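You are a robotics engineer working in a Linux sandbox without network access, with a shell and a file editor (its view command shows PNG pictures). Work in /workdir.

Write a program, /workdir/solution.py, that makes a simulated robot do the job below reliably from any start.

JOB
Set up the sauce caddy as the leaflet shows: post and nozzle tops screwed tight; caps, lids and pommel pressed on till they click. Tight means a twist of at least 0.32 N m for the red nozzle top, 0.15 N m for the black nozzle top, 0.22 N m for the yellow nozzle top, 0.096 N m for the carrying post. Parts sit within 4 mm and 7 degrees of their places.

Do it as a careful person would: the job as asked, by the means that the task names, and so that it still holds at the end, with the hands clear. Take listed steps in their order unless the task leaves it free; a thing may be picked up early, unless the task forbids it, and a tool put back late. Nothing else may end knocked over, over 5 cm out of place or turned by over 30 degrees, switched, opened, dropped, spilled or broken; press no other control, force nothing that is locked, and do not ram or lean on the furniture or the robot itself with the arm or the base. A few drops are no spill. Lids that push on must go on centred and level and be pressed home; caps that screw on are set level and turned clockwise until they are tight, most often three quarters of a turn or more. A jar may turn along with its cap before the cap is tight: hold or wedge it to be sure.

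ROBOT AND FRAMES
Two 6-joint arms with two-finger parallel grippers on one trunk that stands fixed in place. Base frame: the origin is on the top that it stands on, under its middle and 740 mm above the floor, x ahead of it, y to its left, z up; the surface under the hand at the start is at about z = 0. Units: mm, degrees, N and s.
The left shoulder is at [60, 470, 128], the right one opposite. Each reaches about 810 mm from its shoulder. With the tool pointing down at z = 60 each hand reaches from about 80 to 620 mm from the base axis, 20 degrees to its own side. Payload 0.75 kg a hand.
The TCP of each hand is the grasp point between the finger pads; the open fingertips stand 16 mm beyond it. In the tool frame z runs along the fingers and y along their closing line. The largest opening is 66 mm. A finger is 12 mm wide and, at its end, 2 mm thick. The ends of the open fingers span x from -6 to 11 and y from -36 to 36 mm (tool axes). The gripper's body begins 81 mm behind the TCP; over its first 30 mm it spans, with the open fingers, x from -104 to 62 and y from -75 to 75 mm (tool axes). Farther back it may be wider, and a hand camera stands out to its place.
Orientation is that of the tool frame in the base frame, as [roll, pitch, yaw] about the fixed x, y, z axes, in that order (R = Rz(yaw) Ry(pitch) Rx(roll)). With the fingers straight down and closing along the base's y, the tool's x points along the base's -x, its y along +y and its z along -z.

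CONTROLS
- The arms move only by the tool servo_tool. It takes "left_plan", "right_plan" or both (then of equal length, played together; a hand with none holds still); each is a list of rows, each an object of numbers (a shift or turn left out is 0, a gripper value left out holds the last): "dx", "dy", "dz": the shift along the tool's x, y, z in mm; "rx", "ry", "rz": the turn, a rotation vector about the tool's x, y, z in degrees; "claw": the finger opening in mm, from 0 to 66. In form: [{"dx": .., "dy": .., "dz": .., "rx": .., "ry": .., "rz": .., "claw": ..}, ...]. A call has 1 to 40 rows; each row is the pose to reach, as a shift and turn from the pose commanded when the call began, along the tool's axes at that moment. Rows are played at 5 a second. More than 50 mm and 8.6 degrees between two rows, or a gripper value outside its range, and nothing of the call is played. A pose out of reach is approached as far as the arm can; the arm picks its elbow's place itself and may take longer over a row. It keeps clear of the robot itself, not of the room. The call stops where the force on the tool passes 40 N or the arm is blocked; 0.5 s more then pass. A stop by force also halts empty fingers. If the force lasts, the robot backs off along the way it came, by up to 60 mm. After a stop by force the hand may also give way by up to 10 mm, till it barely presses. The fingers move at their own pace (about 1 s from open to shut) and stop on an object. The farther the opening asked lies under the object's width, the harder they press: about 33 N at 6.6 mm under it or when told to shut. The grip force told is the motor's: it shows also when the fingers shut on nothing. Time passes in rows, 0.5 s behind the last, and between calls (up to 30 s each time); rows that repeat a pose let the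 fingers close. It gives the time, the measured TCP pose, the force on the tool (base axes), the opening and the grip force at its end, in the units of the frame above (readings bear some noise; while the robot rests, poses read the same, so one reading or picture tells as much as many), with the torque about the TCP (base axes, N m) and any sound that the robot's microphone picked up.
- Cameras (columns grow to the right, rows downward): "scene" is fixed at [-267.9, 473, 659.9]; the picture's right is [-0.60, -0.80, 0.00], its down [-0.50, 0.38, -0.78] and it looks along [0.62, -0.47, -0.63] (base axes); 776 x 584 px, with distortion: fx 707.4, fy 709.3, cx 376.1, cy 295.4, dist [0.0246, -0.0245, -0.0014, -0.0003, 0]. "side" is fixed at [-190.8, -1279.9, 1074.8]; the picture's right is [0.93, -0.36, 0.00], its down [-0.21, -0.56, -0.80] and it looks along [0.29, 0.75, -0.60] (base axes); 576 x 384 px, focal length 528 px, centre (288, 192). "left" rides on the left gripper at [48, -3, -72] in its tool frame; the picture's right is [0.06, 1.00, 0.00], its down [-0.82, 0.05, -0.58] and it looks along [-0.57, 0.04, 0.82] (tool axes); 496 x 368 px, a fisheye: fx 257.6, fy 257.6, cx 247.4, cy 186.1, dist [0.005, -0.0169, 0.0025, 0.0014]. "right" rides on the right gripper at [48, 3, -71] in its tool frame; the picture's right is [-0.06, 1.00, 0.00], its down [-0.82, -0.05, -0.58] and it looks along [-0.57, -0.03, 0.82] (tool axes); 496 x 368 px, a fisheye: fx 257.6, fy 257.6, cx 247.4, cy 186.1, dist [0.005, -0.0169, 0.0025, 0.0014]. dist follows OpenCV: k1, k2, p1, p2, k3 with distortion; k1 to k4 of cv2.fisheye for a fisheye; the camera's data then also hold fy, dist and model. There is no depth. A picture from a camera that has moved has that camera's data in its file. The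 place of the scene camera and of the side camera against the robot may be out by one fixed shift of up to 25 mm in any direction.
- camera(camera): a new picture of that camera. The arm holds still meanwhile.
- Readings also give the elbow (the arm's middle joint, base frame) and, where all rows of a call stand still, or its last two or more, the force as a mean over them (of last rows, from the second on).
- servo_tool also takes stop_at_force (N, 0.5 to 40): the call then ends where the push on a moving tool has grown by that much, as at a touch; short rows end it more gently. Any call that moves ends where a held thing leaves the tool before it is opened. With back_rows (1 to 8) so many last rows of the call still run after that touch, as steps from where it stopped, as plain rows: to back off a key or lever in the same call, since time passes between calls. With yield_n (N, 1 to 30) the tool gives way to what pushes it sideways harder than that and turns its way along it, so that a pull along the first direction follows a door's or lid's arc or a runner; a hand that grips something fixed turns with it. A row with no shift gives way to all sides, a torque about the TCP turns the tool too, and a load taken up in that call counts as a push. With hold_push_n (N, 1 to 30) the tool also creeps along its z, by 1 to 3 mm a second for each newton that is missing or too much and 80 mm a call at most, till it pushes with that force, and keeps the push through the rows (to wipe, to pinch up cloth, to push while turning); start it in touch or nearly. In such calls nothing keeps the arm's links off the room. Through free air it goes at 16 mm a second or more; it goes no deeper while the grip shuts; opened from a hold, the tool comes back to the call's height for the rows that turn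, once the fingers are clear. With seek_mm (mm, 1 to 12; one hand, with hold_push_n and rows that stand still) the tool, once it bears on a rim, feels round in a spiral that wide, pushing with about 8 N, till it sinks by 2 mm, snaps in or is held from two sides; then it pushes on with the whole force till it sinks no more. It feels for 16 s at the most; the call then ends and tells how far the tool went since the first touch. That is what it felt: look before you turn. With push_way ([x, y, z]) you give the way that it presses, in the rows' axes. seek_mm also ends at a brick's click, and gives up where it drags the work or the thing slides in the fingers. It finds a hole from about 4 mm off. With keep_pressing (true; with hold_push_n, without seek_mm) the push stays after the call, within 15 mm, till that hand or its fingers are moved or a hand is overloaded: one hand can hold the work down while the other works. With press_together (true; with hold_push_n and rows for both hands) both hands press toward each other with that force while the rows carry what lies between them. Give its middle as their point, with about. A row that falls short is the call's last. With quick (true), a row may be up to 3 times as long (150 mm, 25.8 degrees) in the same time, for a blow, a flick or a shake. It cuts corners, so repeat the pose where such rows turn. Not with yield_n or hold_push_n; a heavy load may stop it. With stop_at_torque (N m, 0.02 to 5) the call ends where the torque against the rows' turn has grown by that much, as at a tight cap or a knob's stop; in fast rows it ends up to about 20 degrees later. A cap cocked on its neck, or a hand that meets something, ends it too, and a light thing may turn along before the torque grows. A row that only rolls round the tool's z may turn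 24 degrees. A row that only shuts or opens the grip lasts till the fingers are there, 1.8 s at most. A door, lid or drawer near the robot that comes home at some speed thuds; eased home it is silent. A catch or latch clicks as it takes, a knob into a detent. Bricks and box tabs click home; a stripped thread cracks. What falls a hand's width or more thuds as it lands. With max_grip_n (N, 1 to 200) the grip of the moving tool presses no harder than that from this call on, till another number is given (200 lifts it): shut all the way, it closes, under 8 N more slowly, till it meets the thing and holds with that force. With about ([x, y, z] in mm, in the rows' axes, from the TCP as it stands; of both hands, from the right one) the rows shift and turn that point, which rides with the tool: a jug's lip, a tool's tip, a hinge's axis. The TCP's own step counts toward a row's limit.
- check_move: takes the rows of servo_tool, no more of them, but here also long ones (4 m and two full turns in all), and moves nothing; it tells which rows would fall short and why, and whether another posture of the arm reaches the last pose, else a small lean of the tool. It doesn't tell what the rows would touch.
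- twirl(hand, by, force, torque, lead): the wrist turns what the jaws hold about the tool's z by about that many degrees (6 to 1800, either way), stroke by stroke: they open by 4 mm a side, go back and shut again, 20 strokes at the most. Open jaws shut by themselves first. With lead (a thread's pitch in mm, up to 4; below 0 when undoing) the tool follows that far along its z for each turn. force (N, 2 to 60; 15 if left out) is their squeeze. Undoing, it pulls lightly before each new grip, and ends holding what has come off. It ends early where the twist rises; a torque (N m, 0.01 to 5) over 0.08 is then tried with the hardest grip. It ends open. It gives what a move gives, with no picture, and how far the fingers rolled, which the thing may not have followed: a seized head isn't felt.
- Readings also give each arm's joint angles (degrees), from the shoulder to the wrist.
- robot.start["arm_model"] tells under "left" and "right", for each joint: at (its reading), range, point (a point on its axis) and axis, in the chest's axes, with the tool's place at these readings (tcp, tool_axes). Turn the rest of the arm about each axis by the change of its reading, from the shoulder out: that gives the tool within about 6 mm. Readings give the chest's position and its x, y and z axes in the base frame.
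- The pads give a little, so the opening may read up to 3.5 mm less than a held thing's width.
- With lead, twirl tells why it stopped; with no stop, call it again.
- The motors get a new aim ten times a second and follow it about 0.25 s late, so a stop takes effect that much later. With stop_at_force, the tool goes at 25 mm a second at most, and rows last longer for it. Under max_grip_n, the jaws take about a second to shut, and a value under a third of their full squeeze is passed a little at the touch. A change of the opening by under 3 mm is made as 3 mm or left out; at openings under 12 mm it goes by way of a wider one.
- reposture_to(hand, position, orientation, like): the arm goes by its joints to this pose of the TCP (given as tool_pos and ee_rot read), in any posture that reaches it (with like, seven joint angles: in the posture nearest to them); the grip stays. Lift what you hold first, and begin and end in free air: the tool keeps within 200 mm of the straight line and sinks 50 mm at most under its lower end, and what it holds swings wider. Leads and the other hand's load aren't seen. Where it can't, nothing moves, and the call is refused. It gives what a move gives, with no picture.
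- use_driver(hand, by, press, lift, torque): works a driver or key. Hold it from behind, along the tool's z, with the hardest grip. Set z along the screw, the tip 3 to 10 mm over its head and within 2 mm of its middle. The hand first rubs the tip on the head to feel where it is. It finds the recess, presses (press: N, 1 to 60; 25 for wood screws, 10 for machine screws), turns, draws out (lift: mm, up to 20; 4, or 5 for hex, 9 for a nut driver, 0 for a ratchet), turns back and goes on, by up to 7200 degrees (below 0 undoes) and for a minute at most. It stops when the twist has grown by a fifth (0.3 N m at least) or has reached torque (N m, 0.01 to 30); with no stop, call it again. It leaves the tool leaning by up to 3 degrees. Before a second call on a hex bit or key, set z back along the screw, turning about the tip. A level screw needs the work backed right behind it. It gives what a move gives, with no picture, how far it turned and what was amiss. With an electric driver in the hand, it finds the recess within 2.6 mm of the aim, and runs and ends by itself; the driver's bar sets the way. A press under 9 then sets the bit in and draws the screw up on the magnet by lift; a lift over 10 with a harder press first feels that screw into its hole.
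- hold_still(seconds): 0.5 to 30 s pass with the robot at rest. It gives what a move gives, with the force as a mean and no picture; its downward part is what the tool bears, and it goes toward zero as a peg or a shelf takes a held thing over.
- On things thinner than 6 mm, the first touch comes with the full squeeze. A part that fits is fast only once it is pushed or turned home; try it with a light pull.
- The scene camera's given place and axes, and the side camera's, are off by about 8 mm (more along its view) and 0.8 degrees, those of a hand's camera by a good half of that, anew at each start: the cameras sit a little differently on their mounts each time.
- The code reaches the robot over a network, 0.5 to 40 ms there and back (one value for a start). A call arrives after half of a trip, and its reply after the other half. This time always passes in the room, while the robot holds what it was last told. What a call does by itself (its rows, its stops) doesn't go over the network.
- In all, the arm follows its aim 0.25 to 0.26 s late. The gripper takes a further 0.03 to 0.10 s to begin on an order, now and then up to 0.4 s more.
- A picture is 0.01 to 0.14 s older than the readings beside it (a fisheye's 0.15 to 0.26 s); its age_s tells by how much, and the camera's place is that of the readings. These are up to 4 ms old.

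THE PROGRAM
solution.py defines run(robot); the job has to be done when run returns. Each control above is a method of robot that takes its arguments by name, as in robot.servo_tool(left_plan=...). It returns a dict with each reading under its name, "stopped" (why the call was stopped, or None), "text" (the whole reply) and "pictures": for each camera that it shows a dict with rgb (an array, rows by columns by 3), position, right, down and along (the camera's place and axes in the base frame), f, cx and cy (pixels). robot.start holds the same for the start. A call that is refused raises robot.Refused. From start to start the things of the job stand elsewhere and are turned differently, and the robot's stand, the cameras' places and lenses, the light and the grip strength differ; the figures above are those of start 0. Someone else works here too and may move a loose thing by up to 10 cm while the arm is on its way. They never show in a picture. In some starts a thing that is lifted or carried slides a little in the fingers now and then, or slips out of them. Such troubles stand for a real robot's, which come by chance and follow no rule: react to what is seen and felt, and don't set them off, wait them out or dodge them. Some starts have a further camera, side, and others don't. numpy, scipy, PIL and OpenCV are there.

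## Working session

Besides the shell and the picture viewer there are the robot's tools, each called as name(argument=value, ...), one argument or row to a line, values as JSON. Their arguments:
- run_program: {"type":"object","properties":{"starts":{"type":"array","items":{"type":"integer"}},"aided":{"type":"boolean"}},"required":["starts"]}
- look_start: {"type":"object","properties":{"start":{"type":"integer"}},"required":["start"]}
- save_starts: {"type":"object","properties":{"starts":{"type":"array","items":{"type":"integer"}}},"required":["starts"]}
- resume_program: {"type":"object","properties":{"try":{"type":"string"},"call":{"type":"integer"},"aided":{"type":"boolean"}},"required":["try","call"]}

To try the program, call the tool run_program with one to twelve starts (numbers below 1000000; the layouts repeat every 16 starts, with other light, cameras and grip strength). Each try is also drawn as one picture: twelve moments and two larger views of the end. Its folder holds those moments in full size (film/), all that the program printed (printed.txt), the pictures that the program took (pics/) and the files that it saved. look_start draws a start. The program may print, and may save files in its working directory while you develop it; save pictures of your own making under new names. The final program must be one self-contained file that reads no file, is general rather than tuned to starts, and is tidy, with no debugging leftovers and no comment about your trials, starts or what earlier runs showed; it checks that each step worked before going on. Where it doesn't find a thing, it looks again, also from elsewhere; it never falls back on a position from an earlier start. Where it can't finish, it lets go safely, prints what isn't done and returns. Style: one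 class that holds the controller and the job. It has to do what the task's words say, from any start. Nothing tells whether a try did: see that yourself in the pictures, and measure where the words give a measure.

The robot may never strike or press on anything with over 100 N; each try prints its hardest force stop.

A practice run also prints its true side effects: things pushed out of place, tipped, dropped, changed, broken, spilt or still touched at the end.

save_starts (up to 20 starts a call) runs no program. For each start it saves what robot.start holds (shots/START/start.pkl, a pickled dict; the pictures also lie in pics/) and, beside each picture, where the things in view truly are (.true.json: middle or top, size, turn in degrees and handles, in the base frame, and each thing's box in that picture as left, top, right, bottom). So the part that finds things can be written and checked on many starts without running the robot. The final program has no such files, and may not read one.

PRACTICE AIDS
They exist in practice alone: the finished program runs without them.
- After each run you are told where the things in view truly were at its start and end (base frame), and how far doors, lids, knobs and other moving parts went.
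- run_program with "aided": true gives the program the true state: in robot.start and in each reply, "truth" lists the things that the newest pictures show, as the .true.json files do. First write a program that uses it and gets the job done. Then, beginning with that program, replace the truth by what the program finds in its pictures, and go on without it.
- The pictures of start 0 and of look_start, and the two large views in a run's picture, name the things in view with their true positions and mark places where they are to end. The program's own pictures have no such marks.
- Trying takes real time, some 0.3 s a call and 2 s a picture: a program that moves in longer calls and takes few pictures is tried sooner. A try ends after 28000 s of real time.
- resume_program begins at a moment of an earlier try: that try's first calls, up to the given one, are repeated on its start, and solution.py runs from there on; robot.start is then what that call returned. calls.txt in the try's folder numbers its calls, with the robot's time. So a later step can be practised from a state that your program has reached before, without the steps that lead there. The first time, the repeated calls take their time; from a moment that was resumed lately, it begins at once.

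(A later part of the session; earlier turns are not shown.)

```bash
cd /workdir; cat src/f_steps.py
```

```text
from e_job import *

TIGHT = {'post': 0.096, 'red nozzle': 0.32, 'black nozzle': 0.15, 'yellow nozzle': 0.22}
# How high over the foot of its carrier each kind of part sits, once it is home.
SEAT = {'nozzle': 102, 'cap': 30, 'lid': 35, 'pommel': 158}
# For each kind of part: the heights over its place by which it is let down, the height at which it
# is surely past the rim of that place, and how far off the middle it may be.
ENTRY = {'post': ((16, 8, 3), 8, 2.5), 'bottle': ((33, 20), 23, 2.0), 'nozzle': ((17, 5.5), 8.5, 1.2),
         'cap': ((19, 6), 9, 1.2), 'pot': ((19, 6), 9, 1.5), 'lid': ((14, 3), 6, 1.0),
         'spoon': ((40, 34.5, 29, 24.5, 20), 23, 1.5), 'pommel': ((18, 5), 8, 1.2)}
SPOON_LEANS = [(lean, lean) for lean in range(24, 73, 6)]


def canted(ring, way, angle):
    """The pose of a bottle that is tipped in its ring, over the edge of its foot."""
    foot = ring - min(2.5, angle / 2.5) * way + RADIUS['bottle'] * np.sin(np.radians(angle)) * EZ
    return pose(foot, about(np.cross(EZ, way), angle))


class Job(Handle):
    # ------------------------------------------------------------ setting parts on their places

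    def place_of(self, part):
        if part.carrier is None:
            return carry(self.plate, np.array([part.place]))[0]
        return self.parts[part.carrier].frame[:3, 3] + SEAT[part.kind] * EZ

    def base_of(self, part):
        """The place on the plate over which a part belongs."""
        return self.place_of(part) if part.carrier is None else self.base_of(self.parts[part.carrier])

    def sight(self, part, view):
        """Corrects where, seen from above, a part and those under it stand on the caddy."""
        base, offsets = self.base_of(part), level_grid(4, 1)
        spots = base + (part.frame[2, 3] - base[2]) * EZ + offsets[np.hypot(*offsets[:, :2].T) < 4.2]
        rough = best_trial(part, pose(spots, part.frame[:3, :3]), [view], [self.usable(view, part)])[1]
        score, frame = self.best_fit(part, view, [part.frame, rough], [1, 1, 0.1, 0.01, 0.01, 0.01])
        if score > 0.5 and level_distance(frame[:3, 3], base) < 5.5:
            shift = pose((frame - part.frame)[:3, 3] * [1, 1, 0])
            for other in self.standing_about():
                if other is part or other.placed and level_distance(middle(other), frame[:3, 3]) < 15:
                    other.frame = shift @ other.frame
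        return score

    def lookout(self, hand, part, over):
        """A pose near over from which fingers and held part leave the carrier in plain view."""
        arm, carrier = self.arms[hand], self.parts[part.carrier]
        shifts = (level_grid(75, 25) + np.array([0, 20, 45, 75, 110])[:, None, None] * EZ).reshape(-1, 3)
        tools = pose(shifts) @ over
        view = SimpleNamespace(**{**vars(arm.view), 'camera': arm.mount})
        free = 1 - silhouette(view, finger_bodies(self.gap(hand)) + bodies(part, part.in_hand), 6)
        free[:25] = free[-25:] = free[:, :60] = free[:, -60:] = 0
        points = carry(inverse(tools) @ carrier.frame, skin(carrier.kind, 20, 3))
        hidden = 1 - sample(free, project(view, points)).mean(1)
        costs = 25 * hidden + np.linalg.norm(shifts, axis=1) / 25
        return tools[(costs + self.rate(hand, tools, self.gap(hand), self.load(hand))).argmin()]

    def size_up(self, hand, part, over):
        """Measures the held part, and its carrier, and brings the tool to the pose over."""
        carrier = None if part.carrier == 'post' else self.parts.get(part.carrier)
        self.travel(hand, over if carrier is None else self.lookout(hand, part, over))
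        view = self.look(hand)
        self.check_hold(hand, view)
        if carrier is not None:
            if self.sight(carrier, view) < 0.3:
                raise Trouble(f'the {carrier.name} is not in its place')
            self.travel(hand, over, rest=0)

    def insert(self, part, go_home):
        """Takes a part and lowers it past the rim of its place; go_home does the rest of the way.

        Where it lands on the rim, or does not get home, it is tried next where the opening then
        most likely is. Gives the hand, which still holds the part.
        """
        (hover, *stages), entered, play = ENTRY[part.kind]
        hand, goal = self.fetch(part, self.place_of(part), SPOON_LEANS if part.kind == 'spoon' else LEANS)
        offsets = level_grid(4 * play, play / 3)
        chances = (1 + np.sum(offsets ** 2, axis=1) / (1.3 * play) ** 2) ** -2.5

        def fits(spots):
            return np.exp(-(level_distance(spots[..., None, :], offsets) / play) ** 4)

        def tool_at(offset):
            return pose(self.place_of(part) + offset, goal[:3, :3]) @ inverse(part.in_hand)

        self.clicked = False
        for _ in range(12):
            self.size_up(hand, part, tool_at((hover + 9) * EZ))
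            offset = offsets[(fits(offsets) @ chances).argmax()]
            tool, foot = tool_at(offset), part.in_hand[:3, 3]
            self.settle(hand, raised(tool, hover), foot, within=(0.6, 0.6, 2.5), tries=6)
            spot = offset + self.miss(hand, tool, foot)
            miss = self.lower(hand, tool, stages)
            print('   entered', offset, spot, miss)
            if (miss[2] < entered or self.clicked) and go_home(hand, pose(miss * [1, 1, 0]) @ tool):
                return hand
            chances *= 1 - 0.8 * fits(spot)
            self.slide(hand, raised(tool, hover + 7), rest=1)
        raise Trouble(f'the {part.name} does not go in')

    def in_place(self, part, view, enough):
        """Whether the part shows on its place; one that has clicked on is where its carrier is."""
        return (self.sight(part, view) > enough
                or part.clicked and self.sight(self.parts[part.carrier], view) > enough)

    def come_off(self, hand, part, rise):
        """Draws the open fingers up off a part on the caddy, and checks that it stays there.

        They first dip a little, which frees a fingertip that has caught in the part's wall.
        """
        tool = self.tool(hand)
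        for dip in (6, 10):
            self.slide(hand, raised(tool, -dip), 4, free=False, rest=1)
            self.slide(hand, raised(tool, rise), rest=1)
            if self.in_place(part, self.look(hand), 0.38):
                return
        raise Trouble(f'the {part.name} does not sit in its place')

    def sink(self, hand, tool):
        """Lowers the held part till it bears on its place; tells whether it got there."""
        part = self.arms[hand].held
        heights = {'spoon': [10, 4, -1.5], 'nozzle': [3], 'post': [-1]}.get(part.kind, [-1.5])
        miss = self.lower(hand, tool, heights, 3 if part.name in TIGHT else 6)
        print('   down', miss)
        if part.kind == 'post':
            self.check_hold(hand, self.look(hand))
            print('   foot', (self.tool(hand) @ part.in_hand)[:3, 3] - self.place_of(part))
            if level_distance((self.tool(hand) @ part.in_hand)[:3, 3], self.place_of(part)) > 6:
                return False
        return miss[2] < ENTRY[part.kind][1] * (1 if part.kind == 'nozzle' else 0.7)

    def stand_in(self, part):
        """Stands a bottle or pot in its ring, or a spoon in its socket."""
        hand = self.insert(part, self.sink)
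        axes = (self.tool(hand) @ part.in_hand)[:3, :3]
        self.release(hand, pose(self.place_of(part), swing(axes[:, 2], EZ) @ axes))
        self.refit(part, self.look(hand), 5)
        part.placed = True

    def set_on_thread(self, part):
        hand = self.insert(part, self.sink)
        self.let_go(hand, pose(self.place_of(part) + 5 * EZ * (part.kind == 'nozzle')))
        part.placed = True

    def press(self, hand, tool):
        """Pushes harder and harder toward this pose of the tool; tells whether something clicked."""
        self.slide(hand, raised(tool, 1), 3, free=False)
        for force in (6, 11, 16, 21, 26, 31, 36):
            height = self.miss(hand, tool)[2]
            print('   press', force, self.miss(hand, tool), self.now[hand + '_force'], self.clicked)
            if self.clicked or height < -8:
                break
            self.bear(hand, raised(tool, height), -force * EZ, rest=2)
        return self.clicked

    def press_on(self, part):
        """Sets a cap, lid or pommel on its carrier and presses it with the fingers round it.

        The pommel may slide through the fingers first; then it is left on its pin.
        """
        hand = self.insert(part, lambda hand, tool: self.press(hand, tool) or part.kind == 'pommel')
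        self.let_go(hand, pose(self.place_of(part)))
        part.placed, part.clicked = True, self.clicked
        self.come_off(hand, part, 22)
        if not part.clicked:
            raise Trouble(f'the {part.name} did not click')

    def press_from_above(self, part):
        """Presses a part that sits on its carrier home with the shut fingertips."""
        top = part.frame[:3, 3] + HEIGHT[part.kind] * EZ
        tools = pose(top, facing(*(a.ravel() for a in np.meshgrid(YAWS, (0, 12, -12, 24))))) @ pose(-16.5 * EZ)
        ignore = [other for other in self.standing_about() if level_distance(middle(other), top) < 15]
        costs = {hand: self.rate(hand, tools, 0, ignore=ignore) + self.rate(hand, raised(tools, 25), OPEN)
                 + 30 * np.hypot(*tools[:, :2, 2].T) for hand in SIDE}
        hand = min(SIDE, key=lambda h: costs[h].min())
        tool = tools[costs[hand].argmin()]
        self.travel(hand, raised(tool, 25), claw=OPEN)
        self.claw(hand, 0, max_grip_n=200)
        self.settle(hand, raised(tool, 9), 16 * EZ, within=(0.8, 0.8, 2))
        self.clicked = False
        part.clicked |= self.press(hand, tool)
        self.slide(hand, raised(tool, 30), claw=OPEN)
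        if not part.clicked:
            raise Trouble(f'the {part.name} did not click')

    # ------------------------------------------------------------ screwing

    def around(self, hand, part, height, yaw):
        """Upright tool poses whose pads are at this height of an upright part."""
        return self.within_reach(hand, pose(part.frame[:3, 3] + height * EZ, facing(yaw)) @ pose(-PAD))

    def reach_round(self, part, height):
        """Brings the open hand that has most room for turning to a part; gives that hand."""
        tools = {hand: self.around(hand, part, height, YAWS) for hand in SIDE}
        costs = {hand: np.minimum(self.rate(hand, tools[hand], GRIP_WIDTH[part.kind] + 12, ignore=[part]), 99)
                 + 200 * np.hypot(*tools[hand][:, :2, 2].T) for hand in SIDE}
        hand = min(SIDE, key=lambda h: costs[h].mean() + 2 * self.arms[h].parked)
        tool = tools[hand][(costs[hand] + 2 * self.effort(hand, tools[hand])).argmin()]
        if np.linalg.norm(self.miss(hand, tool)) > 15:
            self.travel(hand, self.within_reach(hand, raised(tool, 20)), claw=opening_for(part.kind))
        return hand

    def regrip(self, hand, part, height, rolled, squeeze):
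        """Opens the fingers a little, rolls them to this angle, and grips the part again.

        Over a bottle they roll higher up, where their thick ends are clear of the post.
        """
        def centred(rise=0):
            return self.around(hand, part, height + rise, heading(-self.tool(hand)[:3, 0]))

        opening = GRIP_WIDTH[part.kind] + 12
        if self.gap(hand) < opening - 6:
            self.bear(hand, centred(), 0 * EZ, claw=opening, rest=2)
        self.slide(hand, centred(20 * (part.kind == 'nozzle')), claw=opening)
        self.roll(hand, rolled - self.rolled(hand), 24)
        self.settle(hand, centred(), within=(0.8, 0.8, 1.8), tries=5)
        if abs(self.claw(hand, 0, max_grip_n=squeeze) - GRIP_WIDTH[part.kind] + 1.5) > 3:
            raise Trouble(f'the {part.name} is not between the fingers')

    def stroke(self, hand, part, height, squeeze, push, torque):
        """Turns a part clockwise as far as the wrist goes; tells whether it ran freely."""
        self.regrip(hand, part, height, -145, squeeze)
        if push:
            self.bear(hand, self.tool(hand), -push * EZ)
        return self.roll(hand, 145 - self.rolled(hand), 12, stop_at_torque=torque)

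    def tighten(self, hand, part, steps):
        """Turns the gripped part on in small steps; tells whether it got tight."""
        twists, wanted = [0.0], 1.25 * TIGHT[part.name] + 0.07
        for _ in range(steps):
            self.roll(hand, 4, 4, rest=3)
            twists.append(self.twist(hand))
            if np.mean(twists[-2:]) > wanted and len(twists) > 2:
                self.roll(hand, 4, 4, rest=3)
                print('   twists', np.round(100 * np.array(twists + [self.twist(hand)])))
                return True
        print('   twists', np.round(100 * np.array(twists)))
        return False

    def screw_post(self, post):
        hand = self.reach_round(post, 115)
        for _ in range(9):
            if not self.stroke(hand, post, 115, 15, 0, 0.1):
                self.regrip(hand, post, 115, min(self.rolled(hand), 40), 200)
                if self.tighten(hand, post, 20):
                    self.claw(hand, opening_for('post'))
                    return
        raise Trouble('the post does not get tight')

    def wedging(self, hand, nozzle, bottle, ring):
        """The way to cant a bottle, and the grip on its top, that leave most room for turning."""
        inward = unit((shoulder(hand) - self.origin(hand) - ring) * [1, 1, 0])
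        grips = pose((SEAT['nozzle'] + 8) * EZ, facing(YAWS)) @ pose(-PAD)
        load, choices = (nozzle, pose(PAD + 8 * EZ, DOWN)), []
        opened = np.minimum(self.rate(hand, pose(ring - 6 * EZ) @ grips, opening_for('nozzle'), load, [bottle]), 25)
        for way in about(EZ, YAWS)[..., 0]:
            costs = np.max([self.rate(hand, canted(ring, way, angle) @ grips, 40, load, [bottle])
                            for angle in (3, 10, 18)] + [opened], axis=0)
            costs = np.max([np.roll(costs, k) for k in range(5)], axis=0) + 0.01 * costs
            choices.append((costs.min() - 3 * way @ inward, way, grips[costs.argmin()]))
        cost, way, grip = min(choices, key=first)
        if np.isinf(cost):
            raise Trouble(f'there is no room to wedge the {bottle.name}')
        return way, grip

    def tighten_wedged(self, hand, nozzle, bottle):
        """Cants the bottle till it jams in its ring, tightens its top, and sets it upright again."""
        ring = self.place_of(bottle)
        way, grip = self.wedging(hand, nozzle, bottle, ring)
        self.regrip(hand, nozzle, 8, -SIDE[hand] * self.joints_for(hand, pose(ring) @ grip)[5], 200)
        self.slide(hand, canted(ring, way, 11) @ grip, 5, free=False)
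        for angle in (12.5, 14.5):
            self.bear(hand, canted(ring, way, angle) @ grip, 4 * way - 4 * EZ, rest=1)
            print('   cant', angle, self.miss(hand, canted(ring, way, angle) @ grip), way)
            tight = self.tighten(hand, nozzle, 7)
            tool = about(np.cross(EZ, way), -angle) @ self.tool(hand)[:3, :3]
            grip = inverse(pose(ring)) @ self.around(hand, nozzle, 8, heading(-tool[:, 0]))
            if tight:
                break
        self.slide(hand, raised(pose(ring) @ grip, 2), 5, free=False)
        self.slide(hand, raised(pose(ring) @ grip, -1), 3, free=False)
        return tight

    def screw_nozzle(self, nozzle):
        """Runs a top down under a push that keeps its bottle still, then tightens it."""
        bottle = self.parts[nozzle.carrier]
        bottle.frame = pose(self.place_of(bottle))
        nozzle.frame = pose(self.place_of(nozzle) + 5 * EZ)
        hand = self.reach_round(nozzle, 8)
        for count in range(7):
            free = self.stroke(hand, nozzle, 8, 200, 12, 0.15)
            nozzle.frame = pose(self.place_of(nozzle) + max(0, 3 - 2 * count) * EZ)
            if count >= 2 or not free:
                tight = self.tighten_wedged(hand, nozzle, bottle)
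                self.bear(hand, self.tool(hand), 0 * EZ, claw=opening_for('nozzle'), rest=3)
                nozzle.frame = pose(self.place_of(nozzle))
                self.come_off(hand, nozzle, 18)
                if tight:
                    return
        raise Trouble(f'the {nozzle.name} does not get tight')

    # ------------------------------------------------------------ the job

    def mount(self, part):
        if part.kind in ('post', 'nozzle'):
            if not part.placed:
                self.set_on_thread(part)
            (self.screw_post if part.kind == 'post' else self.screw_nozzle)(part)
        elif not part.placed:
            (self.stand_in if part.carrier is None else self.press_on)(part)
        elif part.carrier is not None and not part.clicked:
            self.press_from_above(part)
        part.done = True

    def put_back(self, hand):
        """Sets the held post or spoon in its holder again."""
        part = self.arms[hand].held
        tool = part.frame @ inverse(part.in_hand)
        self.slide(hand, raised(self.tool(hand), 35))
        self.travel(hand, raised(tool, 45))
        for _ in range(5):
            self.settle(hand, raised(tool, 33), part.in_hand[:3, 3], within=(0.7, 0.7, 3))
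            if self.lower(hand, tool, range(25, -1, -5))[2] < 9:
                break
        self.release(hand, part.stand)

    def put_aside(self, hand):
        """Sets the held part down on a free spot, lying or standing as it is."""
        part = self.arms[hand].held
        frame = self.tool(hand) @ part.in_hand
        axis = np.sign(frame[2, 2]) * EZ if abs(frame[2, 2]) > 0.5 else unit(frame[:3, 2] * [1, 1, 0])
        axes = about(EZ, YAWS) @ swing(frame[:3, 2], axis) @ frame[:3, :3]
        lowest = (np.vstack(BODIES[part.kind]) @ axes[0, 2]).min()
        tools = np.vstack([pose(spot - lowest * EZ - HEIGHT[part.kind] / 2 * axes[:, :, 2] * [1, 1, 0], axes)
                           for spot in self.free_spots(part, 120 * SIDE[hand], 8)]) @ inverse(part.in_hand)
        costs = self.rate(hand, tools, opening_for(part.kind)) + self.effort(hand, tools)
        self.slide(hand, raised(self.tool(hand), 25))
        self.set_down(hand, tools[(costs + self.whim * self.dice.random(len(costs))).argmin()])

    def free_hands(self):
        """Leaves both hands empty, open and clear of what they worked on."""
        for hand, arm in self.arms.items():
            if arm.held is not None:
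                (self.put_aside if arm.held.stand is None else self.put_back)(hand)
            elif not arm.parked:
                if arm.adrift:
                    self.bear(hand, self.tool(hand), 0 * EZ)
                if self.clearance(hand, self.joints(hand)[None], self.gap(hand))[0] < 4:
                    self.bear(hand, self.tool(hand), 0 * EZ, claw=min(OPEN, self.gap(hand) + 18), rest=3)
                    backs = self.tool(hand) @ pose(np.array([-30 * EZ, -15 * EZ, 30 * EX, 0 * EZ]))
                    self.slide(hand, backs[self.rate(hand, backs, self.gap(hand)).argmin()])

    def recover(self, part):
        """Frees the hands and finds out where the part has got to."""
        self.free_hands()
        if part.frame is not None and part.carrier in (None, *self.done()):
            place = self.place_of(part)
            if level_distance(part.frame[:3, 3], place) < 25:
                last, part.frame, part.placed = part.frame, pose(place + 2 * EZ), True
                if self.in_place(part, self.look_from(self.viewpoint(middle(part), 170, slant=25)), 0.5):
                    part.frame = raised(part.frame, -2)
                    return
                part.frame, part.placed, part.clicked = last, False, False
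        self.find(part)

    def persist(self, step, part, attempts):
        """Does a step on a part; where that goes wrong, again and in other ways."""
        for attempt in range(attempts):
            self.whim = 3.0 * attempt
            try:
                if attempt or part.frame is None or any(arm.held for arm in self.arms.values()):
                    self.recover(part)
                return step(part)
            except (Trouble, ValueError) as trouble:
                print(f'{part.name}: {trouble}')
        with contextlib.suppress(Trouble, ValueError):
            self.free_hands()

    def done(self):
        return [part.name for part in self.parts.values() if part.done]

    def work(self):
        """Does the job, and takes up once more at the end what did not work at first."""
        self.survey()
        *rest, pommel = self.parts.values()
        for part in 2 * rest + [pommel]:
            if part.done or part.carrier not in (None, *self.done()):
                continue
            if part.kind in ('post', 'bottle'):
                for low in self.parts.values():
                    if low.kind in ('nozzle', 'cap') and not low.placed:
                        self.persist(self.prepare, low, 3)
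            self.persist(self.mount, part, 6)

    def finish(self):
        """Takes the hands away; gives the names of the parts that are not on."""
        for attempt in range(3):
            self.whim = 3.0 * attempt
            with contextlib.suppress(Trouble, ValueError):
                self.free_hands()
                for hand, arm in self.arms.items():
                    if not arm.parked:
                        self.park(hand)
                break
        return [part.name for part in self.parts.values() if not part.done]


def run(robot):
    job = Job(robot)
    try:
        job.work()
    except (Trouble, ValueError) as trouble:
        print(f'Cannot go on: {trouble}.')
    missing = job.finish()
    print(f'Not done: {", ".join(missing)}.' if missing else 'The caddy is set up.')
```

```bash
cd /workdir; cat src/b_vision.py; cat dev/t82.py dev/t83.py dev/raw.py
```

```text
from a_geo import *
# ---------------------------------------------------------------- shapes

CIRCLE = about(EZ, np.arange(0, 360, 9.0))[..., 0]


def lathe(*profile):
    """Corners of a convex body of revolution, from (radius, height) pairs."""
    return np.vstack([radius * CIRCLE + height * EZ for radius, height in profile])


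def block(low, high):
    return np.array(np.meshgrid(*zip(low, high)), float).reshape(3, -1).T


BALL = lathe((0.5, -0.9), (1, -0.35), (1, 0.35), (0.5, 0.9))[::3]
TRAY = block((-99.8, -385.0, 2.6), (189.9, 394.7, 11.6))
PLATE = block((-84.7, -146.6, 14), (84.7, 156.7, 14))
TRAY_FLOOR, PLATE_TOP = 9.0, 15.0

# Each kind of part: its convex pieces as (radius, height) profiles.
PROFILES = {
    'post': [[(9, 0), (9, 158)], [(4.7, 158), (4.7, 170), (3.7, 171)]],
    'bottle': [[(22, 0), (23.8, 1.5), (23.8, 90), (16.3, 98.6)], [(15.8, 98), (15.8, 114)]],
    'nozzle': [[(19.6, 0), (19.9, 14.7), (18.2, 16)], [(7.9, 15.3), (3.8, 27.8)],
               [(3.8, 27.8), (3.8, 40.6), (2.4, 44)]],
    'cap': [[(6, 0), (7, 1), (7, 16.8), (5.9, 17.7)]],
    'pot': [[(24.6, 0), (24.9, 44)]],
    'lid': [[(28.2, 0), (28.5, 10.6), (26.7, 12)]],
    'spoon': [[(3.7, 0), (3.7, 70)], [(2, 67.5), (7.4, 71.5), (11, 80), (11, 88), (7.4, 96.5), (2, 101)]],
    'pommel': [[(12.8, 0), (12.8, 14)], [(13, 14), (18.7, 18.3), (18.9, 27.7), (13.3, 32.8)]]}
BODIES = {kind: [lathe(*piece) for piece in pieces] for kind, pieces in PROFILES.items()}
BODIES['spoon'][1][:, 0] = BODIES['spoon'][1][:, 0] / 3 - 1.5
HEIGHT = {kind: pieces[-1][-1][1] for kind, pieces in PROFILES.items()}
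RADIUS = {kind: max(r for piece in pieces for r, _ in piece) for kind, pieces in PROFILES.items()}

# Each colour: the mix of red, green and blue that shows its edges; hue, saturation, value.
COLOURS = {
    'red': ((1, -1.1, 0), (-20, 15), (0.38, 1), (25, 999)),
    'orange': ((1, -1.1, 0), (13, 32), (0.45, 1), (40, 999)),
    'brown': ((1, -1.25, 0), (18, 36), (0.36, 0.75), (40, 175)),
    'yellow': ((0.39, 0.39, -1), (33, 54), (0.45, 1), (25, 999)),
    'green': ((-0.94, 1, 0), (72, 170), (0.22, 1), (15, 999)),
    'blue': ((-1, 0, 1), (195, 245), (0.12, 1), (20, 190)),
    'black': ((-1 / 6, -1 / 6, -1 / 6), (-60, 300), (0, 0.5), (0, 92)),
    'grey': ((0.2, 0.2, 0.4), (-60, 300), (0, 0.3), (60, 999))}
TRAY_COLOUR = np.array([210.0, 198.0, 160.0])


def skin(kind, step, stride):
    """Points all over a part."""
    return np.vstack([lathe(*np.linspace(a, b, 2 + int(b[1] - a[1]) // step))[::stride]
                      for piece in PROFILES[kind] for a, b in zip(piece, piece[1:])])


def floor_at(points):
    """Height of the table, tray or plate under points."""
    height, x, y = 0.0, points[..., 0], points[..., 1]
    for (low, *_, high), top in ((TRAY, TRAY_FLOOR), (PLATE, PLATE_TOP)):
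        height = np.where((x > low[0]) & (x < high[0]) & (y > low[1]) & (y < high[1]), top, height)
    return height


def middle(part, frame=None):
    return carry(part.frame if frame is None else frame, HEIGHT[part.kind] / 2 * EZ[None])[0]


def bodies(part, frame=None):
    return [carry(part.frame if frame is None else frame, b) for b in BODIES[part.kind]]


def upright(axis):
    """The axes of a part whose z is axis and whose y is level."""
    heading = np.degrees(np.arctan2(axis[1], axis[0]))
    return about(EZ, heading) @ about(EY, np.degrees(np.arccos(np.clip(axis[2], -1, 1))))


def resting(kind, spots, axis):
    """Poses of a part that rests on the floor, its middle over spots and its axis as given."""
    rotation = upright(axis)
    corners = (np.vstack(BODIES[kind]) - HEIGHT[kind] / 2 * EZ) @ rotation.T
    height = floor_at(spots) - corners[:, 2].min()
    return pose(spots * [1, 1, 0] + height[..., None] * EZ - HEIGHT[kind] / 2 * axis, rotation)


# Outline of the +y finger as its camera sees it, with the jaws shut: start, end, samples.
FINGER_EDGES = [((15.29, 17.61, -20), (8.44, 2.56, 14.2), 16),
                ((3.38, 0.0, 15.74), (0.07, 0.0, 15.64), 6),
                ((-2.54, 0.22, 12.97), (-25.58, 6.67, -50), 24)]
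FINGER_BODY = [np.array([(8, 1.5, 17), (5, 0, 16), (-1.6, 0, 16), (-30, 7.5, -62), (-30, 30, -62),
                         (20, 28, -44), (20, 5, -44)], float),
               block((-30, 7.5, -75), (30, 32, -44))]


# ---------------------------------------------------------------- pictures

def project(view, points):
    """Pixels of points in a fisheye view."""
    c = (points - view.camera[:3, 3]) @ view.camera[:3, :3]
    radius = np.hypot(c[..., 0], c[..., 1]) + 1e-9
    angle = np.arctan2(radius, c[..., 2])
    bent = angle * np.polyval(view.lens, np.minimum(angle, 1.4) ** 2)
    return view.centre + view.focus * c[..., :2] * (bent / radius)[..., None]


def sample(image, pixels, smooth=False):
    """Values of an image at pixels; zero outside of it."""
    flat = pixels.reshape(-1, 2).astype(np.float32)
    grid = np.resize(flat, (len(flat) // 1000 + 1, 1000, 2))
    values = cv2.remap(image, grid, None, cv2.INTER_LINEAR if smooth else cv2.INTER_NEAREST)
    return values.ravel()[:len(flat)].reshape(pixels.shape[:-1])


def outline(view, corners, step=3.0):
    """Points on the outline of a convex body, about step pixels apart, and their tangents."""
    rays = unit(corners - view.camera[:3, 3])
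    below = (rays[:, 2] < -0.02).all()
    frame = swing(EZ, unit(np.array([1e-3, 0, -1])) if below else unit(rays.mean(0)))
    local = rays @ frame
    if local[:, 2].min() < 0.015:
        return np.zeros((0, 3)), np.zeros((0, 3))
    flat = (1000 * local[:, :2] / local[:, 2:]).astype(np.float32)
    first = cv2.convexHull(flat, returnPoints=False)[:, 0]
    second = np.roll(first, -1)
    lengths = np.linalg.norm(rays[first] - rays[second], axis=1) * view.focus[0]
    ends = np.cumsum(lengths)
    along = np.arange(step / 2, ends[-1], step)
    side = np.searchsorted(ends, along)
    a, b = corners[first[side]], corners[second[side]]
    share = 1 - (ends[side] - along) / lengths[side]
    near, far = (np.linalg.norm(end - view.camera[:3, 3], axis=1) for end in (a, b))
    share = share * near / (share * near + (1 - share) * far)
    return a + (b - a) * share[:, None], unit(b - a)


def silhouette(view, bodies, grow=0):
    """Mask of the pixels that convex bodies cover."""
    mask = np.zeros(view.rgb.shape[:2], np.uint8)
    for corners in bodies:
        points = outline(view, corners, 2.0)[0]
        points = points[unit(points - view.camera[:3, 3]) @ view.camera[:3, 2] > -0.3]
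        if len(points) > 2:
            cv2.fillPoly(mask, [np.round(16 * project(view, points)).astype(np.int32)], 1, shift=4)
    return cv2.dilate(mask, np.ones((2 * grow + 1,) * 2, np.uint8))


def find_edges(view, points, tangents, image, usable, reach, contrast, either=False):
    """Looks across an outline for the place where the image falls off, or either falls or rises.

    Gives the points whose edge was found, how far outside it lies in pixels, and by how many
    pixels a shift of the point would move it outward.
    """
    if not len(points):
        return np.zeros((0, 3)), np.zeros(0), np.zeros((0, 3))
    pixels = project(view, points)
    slopes = np.stack([project(view, points + 0.05 * e) - pixels for e in np.eye(3)], -1) / 0.05
    normals = unit((slopes @ tangents[..., None])[..., 0])[:, ::-1] * [1, -1]
    steps = np.arange(-reach - 2, reach + 2.01, 0.5)
    across = pixels[:, None] + steps[:, None] * normals[:, None]
    kernel = np.array([[1, 1, 1, 0.6, 0, -0.6, -1, -1, -1]]) / 3.6
    fall = cv2.filter2D(sample(image, across, True), -1, kernel)[:, 4:-4]
    seen = sample(usable, across) > 0
    fall, steps = (abs(fall) if either else fall) * (seen[:, :-8] & seen[:, 8:]), steps[4:-4]
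    peak = np.zeros_like(fall, bool)
    peak[:, 1:-1] = (fall[:, 1:-1] >= fall[:, :-2]) & (fall[:, 1:-1] >= fall[:, 2:])
    best = np.argmax(peak * fall * np.exp(-0.35 * (steps / reach) ** 2), 1).clip(1, len(steps) - 2)
    rows = np.arange(len(best))
    a, b, c = (fall[rows, best + k] for k in (-1, 0, 1))
    offsets = steps[best] + 0.25 * np.clip((a - c) / (a - 2 * b + c - 1e-9), -2, 2)
    found = peak[rows, best] & (b > contrast) & (a > 0) & (c > 0)
    return points[found], offsets[found], (normals[:, None] @ slopes)[found, 0]


def edge_equations(edges, pivot, spread):
    """Robust normal equations for the twist about pivot that lays outlines on their edges."""
    points, offsets, slopes = (np.concatenate(column) for column in zip(*edges))
    jacobian = np.hstack([slopes, np.radians(np.cross(points - pivot, slopes))])
    trust = 1 / (1 + (offsets / spread) ** 2) ** 2
    weighted = jacobian.T * trust / spread ** 2
    return weighted @ jacobian, weighted @ offsets, int((abs(offsets) < 1).sum())


def channel(view, mix):
    return cv2.GaussianBlur(view.rgb.astype(np.float32) @ np.float32(mix), (0, 0), 0.5)


YELLOWNESS, DARKNESS = np.array([0.5, 0.5, -1]), np.array([-1, -1, -1]) / 6


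def finger_outline(gap):
    points, tangents = [], []
    for side in (1, -1):
        for start, end, count in FINGER_EDGES:
            points.append((np.linspace(start, end, count) + gap / 2 * EY) * [1, side, 1])
            tangents.append(np.tile(unit(np.subtract(start, end)) * [side, 1, side], (count, 1)))
    return np.vstack(points), np.vstack(tangents)


def finger_bodies(gap):
    return [(corners + gap / 2 * EY) * [1, side, 1] for corners in FINGER_BODY for side in (1, -1)]


def fit_mount(view, mount):
    """The camera's pose in the tool frame, from the outline of the fingers."""
    view = SimpleNamespace(**{**vars(view), 'camera': mount})
    dark, usable = channel(view, DARKNESS), np.ones(view.rgb.shape[:2], np.uint8)
    points, tangents = finger_outline(view.gap)
    along = unit(project(view, points + tangents) - project(view, points))
    outward = 4 * along[:, ::-1] * [1, -1]
    shifts = np.mgrid[-20:20.1:1.5, -20:20.1:1.5, -15:15.1:3].reshape(3, -1).T @ mount[:3, :3].T
    pixels = project(view, points - shifts[:, None])
    fall = sample(dark, pixels - outward) - sample(dark, pixels + outward)
    view.camera = pose(shifts[np.clip(fall, -10, 25).sum(1).argmax()]) @ mount
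    prior = np.diag(1 / np.array([8, 8, 8, 0.4, 0.4, 0.4]) ** 2)
    for reach in (10, 8, 6, 4, 3, 3):
        edges = [find_edges(view, points, tangents, dark, usable, reach, 10)]
        weight, pull, _ = edge_equations(edges, view.camera[:3, 3], reach / 4)
        pull = -pull + prior @ twist_between(view.camera, mount)
        view.camera = nudged(view.camera, np.linalg.solve(weight + prior, pull))
    return view.camera


def search_tray(view):
    """The level shift of the camera that lays the tray's pattern best on the picture."""
    cell, reach = 5.0, 36
    x, y = np.meshgrid(np.arange(-330, 420, cell), np.arange(-630, 630, cell), indexing='ij')
    pixels = project(view, np.stack([x, y, np.full_like(x, TRAY_FLOOR)], -1))
    tint = channel(view, YELLOWNESS) / (channel(view, -2 * DARKNESS) + 30)
    seen = sample(view.free, pixels) > 0
    tint = sample(tint, pixels)
    tint = np.clip(tint, *np.percentile(tint[seen], [15, 92]))
    tint = (tint - tint[seen].mean()) * seen
    inside = [(x > b[0, 0]) & (x < b[-1, 0]) & (y > b[0, 1]) & (y < b[-1, 1]) for b in (TRAY, PLATE)]
    pattern = np.float32(inside[0] & ~inside[1])[reach:-reach, reach:-reach]
    match = cv2.matchTemplate(np.float32(tint), pattern, cv2.TM_CCORR)
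    return -cell * np.append(np.array(np.unravel_index(match.argmax(), match.shape)) - reach, 0)


def search_plate(view, usable, plate):
    """The plate's pose after the level shift that lays its outline best on the picture.

    Only edges that the camera stands over count; gives None where it shows too little of them.
    """
    points, tangents = outline(view, carry(plate, PLATE), 4.0)
    outward, rays = np.cross(tangents, EZ), view.camera[:3, 3] - points
    outward *= np.sign(np.sum(outward * (points - plate[:3, 3]), axis=1))[:, None]
    plain = np.maximum(np.sum(rays * outward, axis=1) / 0.2, np.hypot(*rays[:, :2].T) / 1.3) < rays[:, 2]
    if not plain.any():
        return None
    points, outward = points[plain], outward[plain]
    yellow, shifts = channel(view, YELLOWNESS), level_grid(24, 1.5)
    inside, outside = (project(view, points + (shifts @ outward.T + k)[..., None] * outward) for k in (-2, 2))
    rise = np.clip((sample(yellow, outside, True) - sample(yellow, inside, True)) / 14, -1, 1)
    votes = (rise ** 3 * sample(usable, inside) * sample(usable, outside)).sum(1)
    best = (votes - np.sum(4 * (abs(shifts) > 0) + 0.4 * abs(shifts), axis=1)).argmax()
    return pose(shifts[best]) @ plate if votes[best] >= 8 else None


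def fit_camera(view, usable, plate, spread, reaches):
    """Moves the view's camera, and the caddy's plate, till tray and plate lie on their edges.

    spread tells how far the camera may shift and turn, and the plate slide and turn. Gives the
    plate's pose, the information that the edges hold on the camera, and how many of them agree.
    """
    yellow, starts = channel(view, YELLOWNESS), (view.camera, plate)
    prior, level = np.diag(1 / np.square(spread)), np.eye(6)[:, [0, 1, 5]]
    for reach in reaches:
        eye, sliding = view.camera[:3, 3], level.copy()
        sliding[:3, 2] = np.radians(np.cross(EZ, eye - plate[:3, 3]))
        weight, pull, agree = np.zeros((9, 9)), np.zeros(9), 0
        for body, sign, share in ((TRAY, 1, 0), (carry(plate, PLATE), -1, 1)):
            edges = find_edges(view, *outline(view, body, 4.0), sign * yellow, usable, reach, 7)
            own_weight, own_pull, count = edge_equations([edges], eye, reach / 4)
            effect = np.hstack([-np.eye(6), share * sliding])
            weight += effect.T @ own_weight @ effect
            pull, agree = pull + effect.T @ own_pull, agree + count
        back = np.append(twist_between(view.camera, starts[0]), twist_between(plate, starts[1]) @ level)
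        step = np.linalg.solve(weight + prior, pull + prior @ back)
        view.camera, plate = nudged(view.camera, step[:6]), nudged(plate, level @ step[6:])
    return plate, weight[:6, :6], agree


def colour_mask(view, colour):
    if colour not in view.masks:
        smooth = cv2.GaussianBlur(view.rgb, (0, 0), 0.7) * np.float32(view.gain)
        view.hsv = cv2.cvtColor(smooth, cv2.COLOR_RGB2HSV)
        view.hsv[..., 0] = (view.hsv[..., 0] + 60) % 360 - 60
        low, high = np.array(COLOURS[colour][1:]).T
        view.masks[colour] = np.uint8(((view.hsv >= low) & (view.hsv <= high)).all(-1))
    return view.masks[colour]


def shaded(view, pieces, usable):
    """A copy of the view in which black means dark for the light that falls around these bodies."""
    black, shape = colour_mask(view, 'black'), silhouette(view, pieces)
    light, wide = view.hsv[..., 2], cv2.dilate(shape, np.ones((25, 25), np.uint8))
    inside, around = light[(wide & usable & black) > 0], light[((wide - shape) & usable) > 0]
    if len(inside) > 20 and len(around) > 20:
        black = black & (light < 0.45 * np.percentile(inside, 20) + 0.55 * np.median(around))
    return SimpleNamespace(**{**vars(view), 'masks': {'black': black}})


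def agreement(part, frame, views, usables):
    """How well a part at this pose explains the patch of its colour: 1 at best."""
    hits, counts, size = np.zeros(2), np.zeros(2), 0
    for view, usable in zip(views, usables):
        shape, colour = silhouette(view, bodies(part, frame)), colour_mask(view, part.colour)
        inner = cv2.erode(shape, np.ones((3, 3), np.uint8))
        near, far = (cv2.dilate(shape, np.ones((k, k), np.uint8)) for k in (3, 9))
        for k, zone in enumerate((inner & usable, (far - near) & usable)):
            hits[k] += np.count_nonzero(zone & colour)
            counts[k] += np.count_nonzero(zone)
        size += np.count_nonzero(inner)
    inside, around = hits / (counts + 5)
    return (inside - around) * min(1.0, 4 * counts[0] / (size + 1))


def outer_outline(view, pieces, step):
    """The outline of several convex pieces together."""
    outlines = []
    for k, piece in enumerate(pieces):
        points, tangents = outline(view, piece, step)
        outer = sample(silhouette(view, pieces[:k] + pieces[k + 1:]), project(view, points)) == 0
        outlines.append((points[outer], tangents[outer]))
    return [np.vstack(column) for column in zip(*outlines)]


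def best_trial(part, trials, views, usables, doubts=0.0):
    """Of poses that lie close together, the one whose outline best encloses the part's colour."""
    central = np.linalg.norm(trials - trials.mean(0), axis=(1, 2)).argmin()
    frame, scores = trials[central], np.zeros(len(trials)) - doubts
    for view, usable in zip(views, usables):
        points, tangents = outer_outline(view, bodies(part, frame), 3.0)
        if len(points) > 8:
            chosen = np.linspace(0, len(points) - 1, min(len(points), 70)).astype(int)
            points, rays = points[chosen], points[chosen] - view.camera[:3, 3]
            pixel = np.linalg.norm(rays, axis=1)[:, None] / view.focus[0]
            outward = unit(np.cross(tangents[chosen], rays)) * np.maximum(0.9, 1.2 * pixel)
            vote = np.float32(usable) * (np.float32(colour_mask(view, part.colour)) * 2 - 1)
            for out in (-2.5, -1, 1, 2.5):
                probes = carry(trials @ inverse(frame), points + out * outward)
                scores -= np.sign(out) * sample(vote, project(view, probes)).mean(1) / 4
    return scores.max(), trials[scores.argmax()]


def fit_part(part, frame, views, usables, spread, axes=np.eye(3), reaches=(6, 4, 3, 3), pivot=None):
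    """The pose near frame that lays the part's outline on its edges, and the share that agrees.

    spread tells how far it may shift along and turn about the given axes.
    """
    both = np.kron(np.eye(2), axes)
    prior = both @ np.diag(1 / np.square(spread)) @ both.T
    images = [channel(view, COLOURS[part.colour][0] * view.gain) for view in views]
    offset = pose(EZ * HEIGHT[part.kind] / 2 if pivot is None else pivot)
    start = centre = frame @ offset
    for reach in reaches:
        pieces, edges, seen = bodies(part, centre @ inverse(offset)), [], 0
        for view, image, usable in zip(views, images, usables):
            points, tangents = outer_outline(view, pieces, 2.5)
            edges.append(find_edges(view, points, tangents, image, usable, reach, 7,
                                    part.colour == 'grey'))
            seen += np.count_nonzero(sample(cv2.erode(usable, np.ones((5, 5))), project(view, points)))
        weight, pull, agree = edge_equations(edges, centre[:3, 3], reach / 4)
        pull = pull + prior @ twist_between(centre, start)
        centre = nudged(centre, np.linalg.solve(weight + prior, pull))
    return centre @ inverse(offset), agree / (seen + 5)


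def near_end(frame, view, usable):
    """Of a cap's end that faces the camera: its outward direction, how squarely it is seen, and
    how light its middle is beside its brim."""
    eye, centre = view.camera[:3, 3], carry(frame, HEIGHT['cap'] / 2 * EZ[None])[0]
    outward = frame[:3, 2] * np.sign(frame[:3, 2] @ (eye - centre))
    end = centre + HEIGHT['cap'] / 2 * outward
    light = view.rgb.max(-1) + np.float32(2)
    rings = (level_grid(1, 1)[:, None] + radius * CIRCLE for radius in (1.8, 5.2))
    inner, brim = (sample(light, project(view, end + ring @ frame[:3, :3].T), True) for ring in rings)
    hidden = sample(usable, project(view, end + 5.2 * CIRCLE @ frame[:3, :3].T)).min() == 0
    squareness = 0 if hidden else outward @ unit(eye - end)
    return outward, squareness, min(inner.mean(1) / (np.percentile(brim, 35, axis=1) + 0.1))


def collar_match(view, frames):
    """For poses of the post, how well both edges of the light collar at its foot show."""
    toward = unit((inverse(frames[0]) @ view.camera)[:3, 3] * [1, 1, 0])
    arc, light = RADIUS['post'] * about(EZ, np.arange(-40, 41, 10.0)) @ toward, channel(view, np.ones(3) / 3)
    beyond, low, high, shaft = (sample(light, project(view, carry(frames, arc + z * EZ)), True).mean(1)
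                                for z in (-4, 4, 16, 24))
    upper, lower = high - shaft, abs(beyond - low)
    return upper / (abs(upper) + 10) + 0.6 * lower / (lower + 10)


def likely_poses(part, views, usables, spots, axes, count=4):
    """The resting poses, over spots, at which most of the part lies on its colour."""
    hull = skin(part.kind, 30, 11)
    hull = hull[np.hypot(hull[:, 0], hull[:, 1]) > 0.6 * RADIUS[part.kind]]
    hull = (hull - hull.mean(0)) * 0.88 + hull.mean(0)
    votes = [np.float32(usable) * (np.float32(colour_mask(view, part.colour)) * 2 - 1)
             for view, usable in zip(views, usables)]
    scores, frames = [], []
    for axis in axes:
        trials = resting(part.kind, spots, axis)
        cores = carry(trials, hull.mean(0)[None])[:, 0]
        trials = trials[sum(sample(vote, project(view, cores))
                            for view, vote in zip(views, votes)) > 0]
        points = carry(trials, hull)
        scores.append(sum(sample(vote, project(view, points)).mean(-1)
                          for view, vote in zip(views, votes)))
        frames.append(trials)
    scores, frames, best = np.concatenate(scores), np.concatenate(frames), []
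    centres = carry(frames, hull.mean(0)[None])[:, 0]
    while len(best) < count and len(scores) and scores.max() > 0:
        top = scores.argmax()
        best.append(frames[top])
        scores[np.linalg.norm(centres - centres[top], axis=1) < 1.5 * RADIUS[part.kind] + 5] = 0
    return best
from ck import *
import os
PAR=eval(os.environ.get('PAR','{}'))
def post_top(view, pads):
    """The pose of the held post that best explains the circles and sides of its top end."""
    st=PAR.get('st',0.7)
    x, y, z = np.mgrid[-36:36.1:st, -1.6:1.7:0.8, 12:64:st].reshape(3, -1)
    tops = np.stack([x, y, -z], -1)[(abs(x) < 0.9 * z) & (np.hypot(x, z) < 64)]
    axes = unit(tops)
    across = unit(np.cross(axes, (inverse(pads) @ view.camera)[:3, 3] - tops + 1e-3))
    frames = pads @ pose(tops - 158 * axes, np.stack([np.cross(across, axes), across, axes], -1))
    light = cv2.GaussianBlur(np.log(channel(view, np.ones(3) / 3) + 15), (0, 0), PAR.get('s',1.0))
    slope = (cv2.Sobel(light, -1, 1, 0) + 1j * cv2.Sobel(light, -1, 0, 1)) / 8
    field = slope ** 2 / (abs(slope) ** 2 + PAR.get('e',0.015) ** 2)
    arc=CIRCLE[np.r_[-12:13:1]];sides=CIRCLE[[10,30]]
    P=[9*arc+158*EZ,4.2*CIRCLE[::3]+171*EZ]+[9*sides+h*EZ for h in PAR.get('sh',(154,148))]+[4.7*sides+h*EZ for h in (161,164,167)]
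    T=[np.cross(EZ,arc),np.cross(EZ,CIRCLE[::3])]+[np.tile(EZ,(2,1))]*(len(P)-2)
    P,T=np.vstack(P),np.vstack(T)
    pixels=project(view,carry(frames,P));n=unit(project(view,carry(frames,P+.1*T))-pixels)@[1,1j]
    seen=sample(np.float32(field.real),pixels,True)+1j*sample(np.float32(field.imag),pixels,True)
    return -(seen*np.conj(n)**2).real.mean(1), frames
if __name__=='__main__':
  c=load('043_start33','end');p=c.parts['post'];ims=[]
  for q in c.parts.values(): q.frame=None
  for name,v,old in pickle.load(open('../tmp/posts.pkl','rb')):
    pads=v.tool@pose(PAD);t=time.time();S,F=post_top(v,pads);t=time.time()-t;f=F[S.argmax()]
    c.arms[v.hand].held=p;p.in_hand=old;s=c.check_hold(v.hand,v);g=v.tool@p.in_hand
    top=lambda f:carry(inverse(pads)@f,158*EZ[None])[0]
    far=np.linalg.norm(carry(F,158*EZ[None])[:,0]-carry(f,158*EZ[None])[0],axis=1)>5
    print(f'{name:12} top {S.max():.2f} ({S[far].max():.2f})',top(f),f'fit {s:.2f}',top(g),'foot diff',(f-g)[:3,3]@pads[:3,:3],f'{t:.1f}s')
    if len(ims)<12: ims.append(draw(v,bodies(p,f),1.6,3)[60:,200:600])
  show(ims,4)
from ck import *
c=load('043_start33','end');p=c.parts['post'];ims=[]
for q in c.parts.values(): q.frame=None
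P=pickle.load(open('../tmp/posts.pkl','rb'))
for name,v,old in P[:6]+P[6::5]:
    pads=v.tool@pose(PAD);c.arms[v.hand].held=p;p.in_hand=old;grip=pose(-PAD)@old;t=time.time();R=[]
    us=c.usable(v,p)
    for down in range(-4,33,4):
        for tilt in range(-30,31,3):
            f=pads@pose(rotation=about(EY,tilt))@pose(down*grip[:3,2]*-1)@grip
            s,f=c.best_fit(p,v,[f],[.6,.3,.6,.3,.5,.1],pads[:3,:3],np.array([0,0,inverse(grip)[2,3]+down]));R.append((s,down,tilt,f))
    R.sort(key=lambda r:-r[0]);top=lambda f:carry(inverse(pads)@f,158*EZ[None])[0]
    print(name,'%.1fs'%(time.time()-t),' | '.join(f'{s:.2f} {d} {t} {top(f)[[0,2]]}' for s,d,t,f in R[:5]),flush=True)
    ims.append(draw(v,bodies(p,R[0][3]),1.6,3)[60:,200:600])
show(ims[:8],4)
"views from a run without a log (tool frame only)"
from ck import *
import json
from PIL import Image
def rawview(f,gap):
    j=json.load(open(f[:-4]+'.json'));v=SimpleNamespace(rgb=np.array(Image.open(f).convert('RGB')),gap=gap,masks={},focus=np.array([j['f'],j['fy']]),centre=np.array([j['cx'],j['cy']]),lens=np.append(np.flip(j['dist']),1),gain=np.ones(3))
    v.told=pose(j['position'],Rotation.from_matrix(np.array([j['right'],j['down'],j['along']]).T).as_matrix());return v
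TOLD={'right':pose((48,3,-71),Rotation.from_matrix(np.array([[-.06,1,0],[-.82,-.05,-.58],[-.57,-.03,.82]]).T).as_matrix()),'left':pose((48,-3,-72),Rotation.from_matrix(np.array([[.06,1,0],[-.82,.05,-.58],[-.57,.04,.82]]).T).as_matrix())}
def rawmount(run,h):
    fs=sorted(glob.glob(f'/workdir/runs/{run}/pics/0[0-3][0-9]_{h}.png'))[1:5];m=TOLD[h]
    return nudged(m,np.median([twist_between(m,fit_mount(rawview(f,66),m)) for f in fs],0))
def held(run,n,h,gap,mount):
    v=rawview(f'/workdir/runs/{run}/pics/{n:03d}_{h}.png',gap);v.camera=mount;v.hand=h;v.n=n
    rows,columns=np.indices(v.rgb.shape[:2]);rim=np.hypot(columns-v.centre[0],rows-v.centre[1])>262;rim[:2]=rim[-2:]=rim[:,:2]=rim[:,-2:]=True
    v.free=np.uint8(~rim&(silhouette(v,finger_bodies(gap),2)==0))
    v.tool=pose((0,0,150),DOWN);v.camera=v.tool@mount;return v
```

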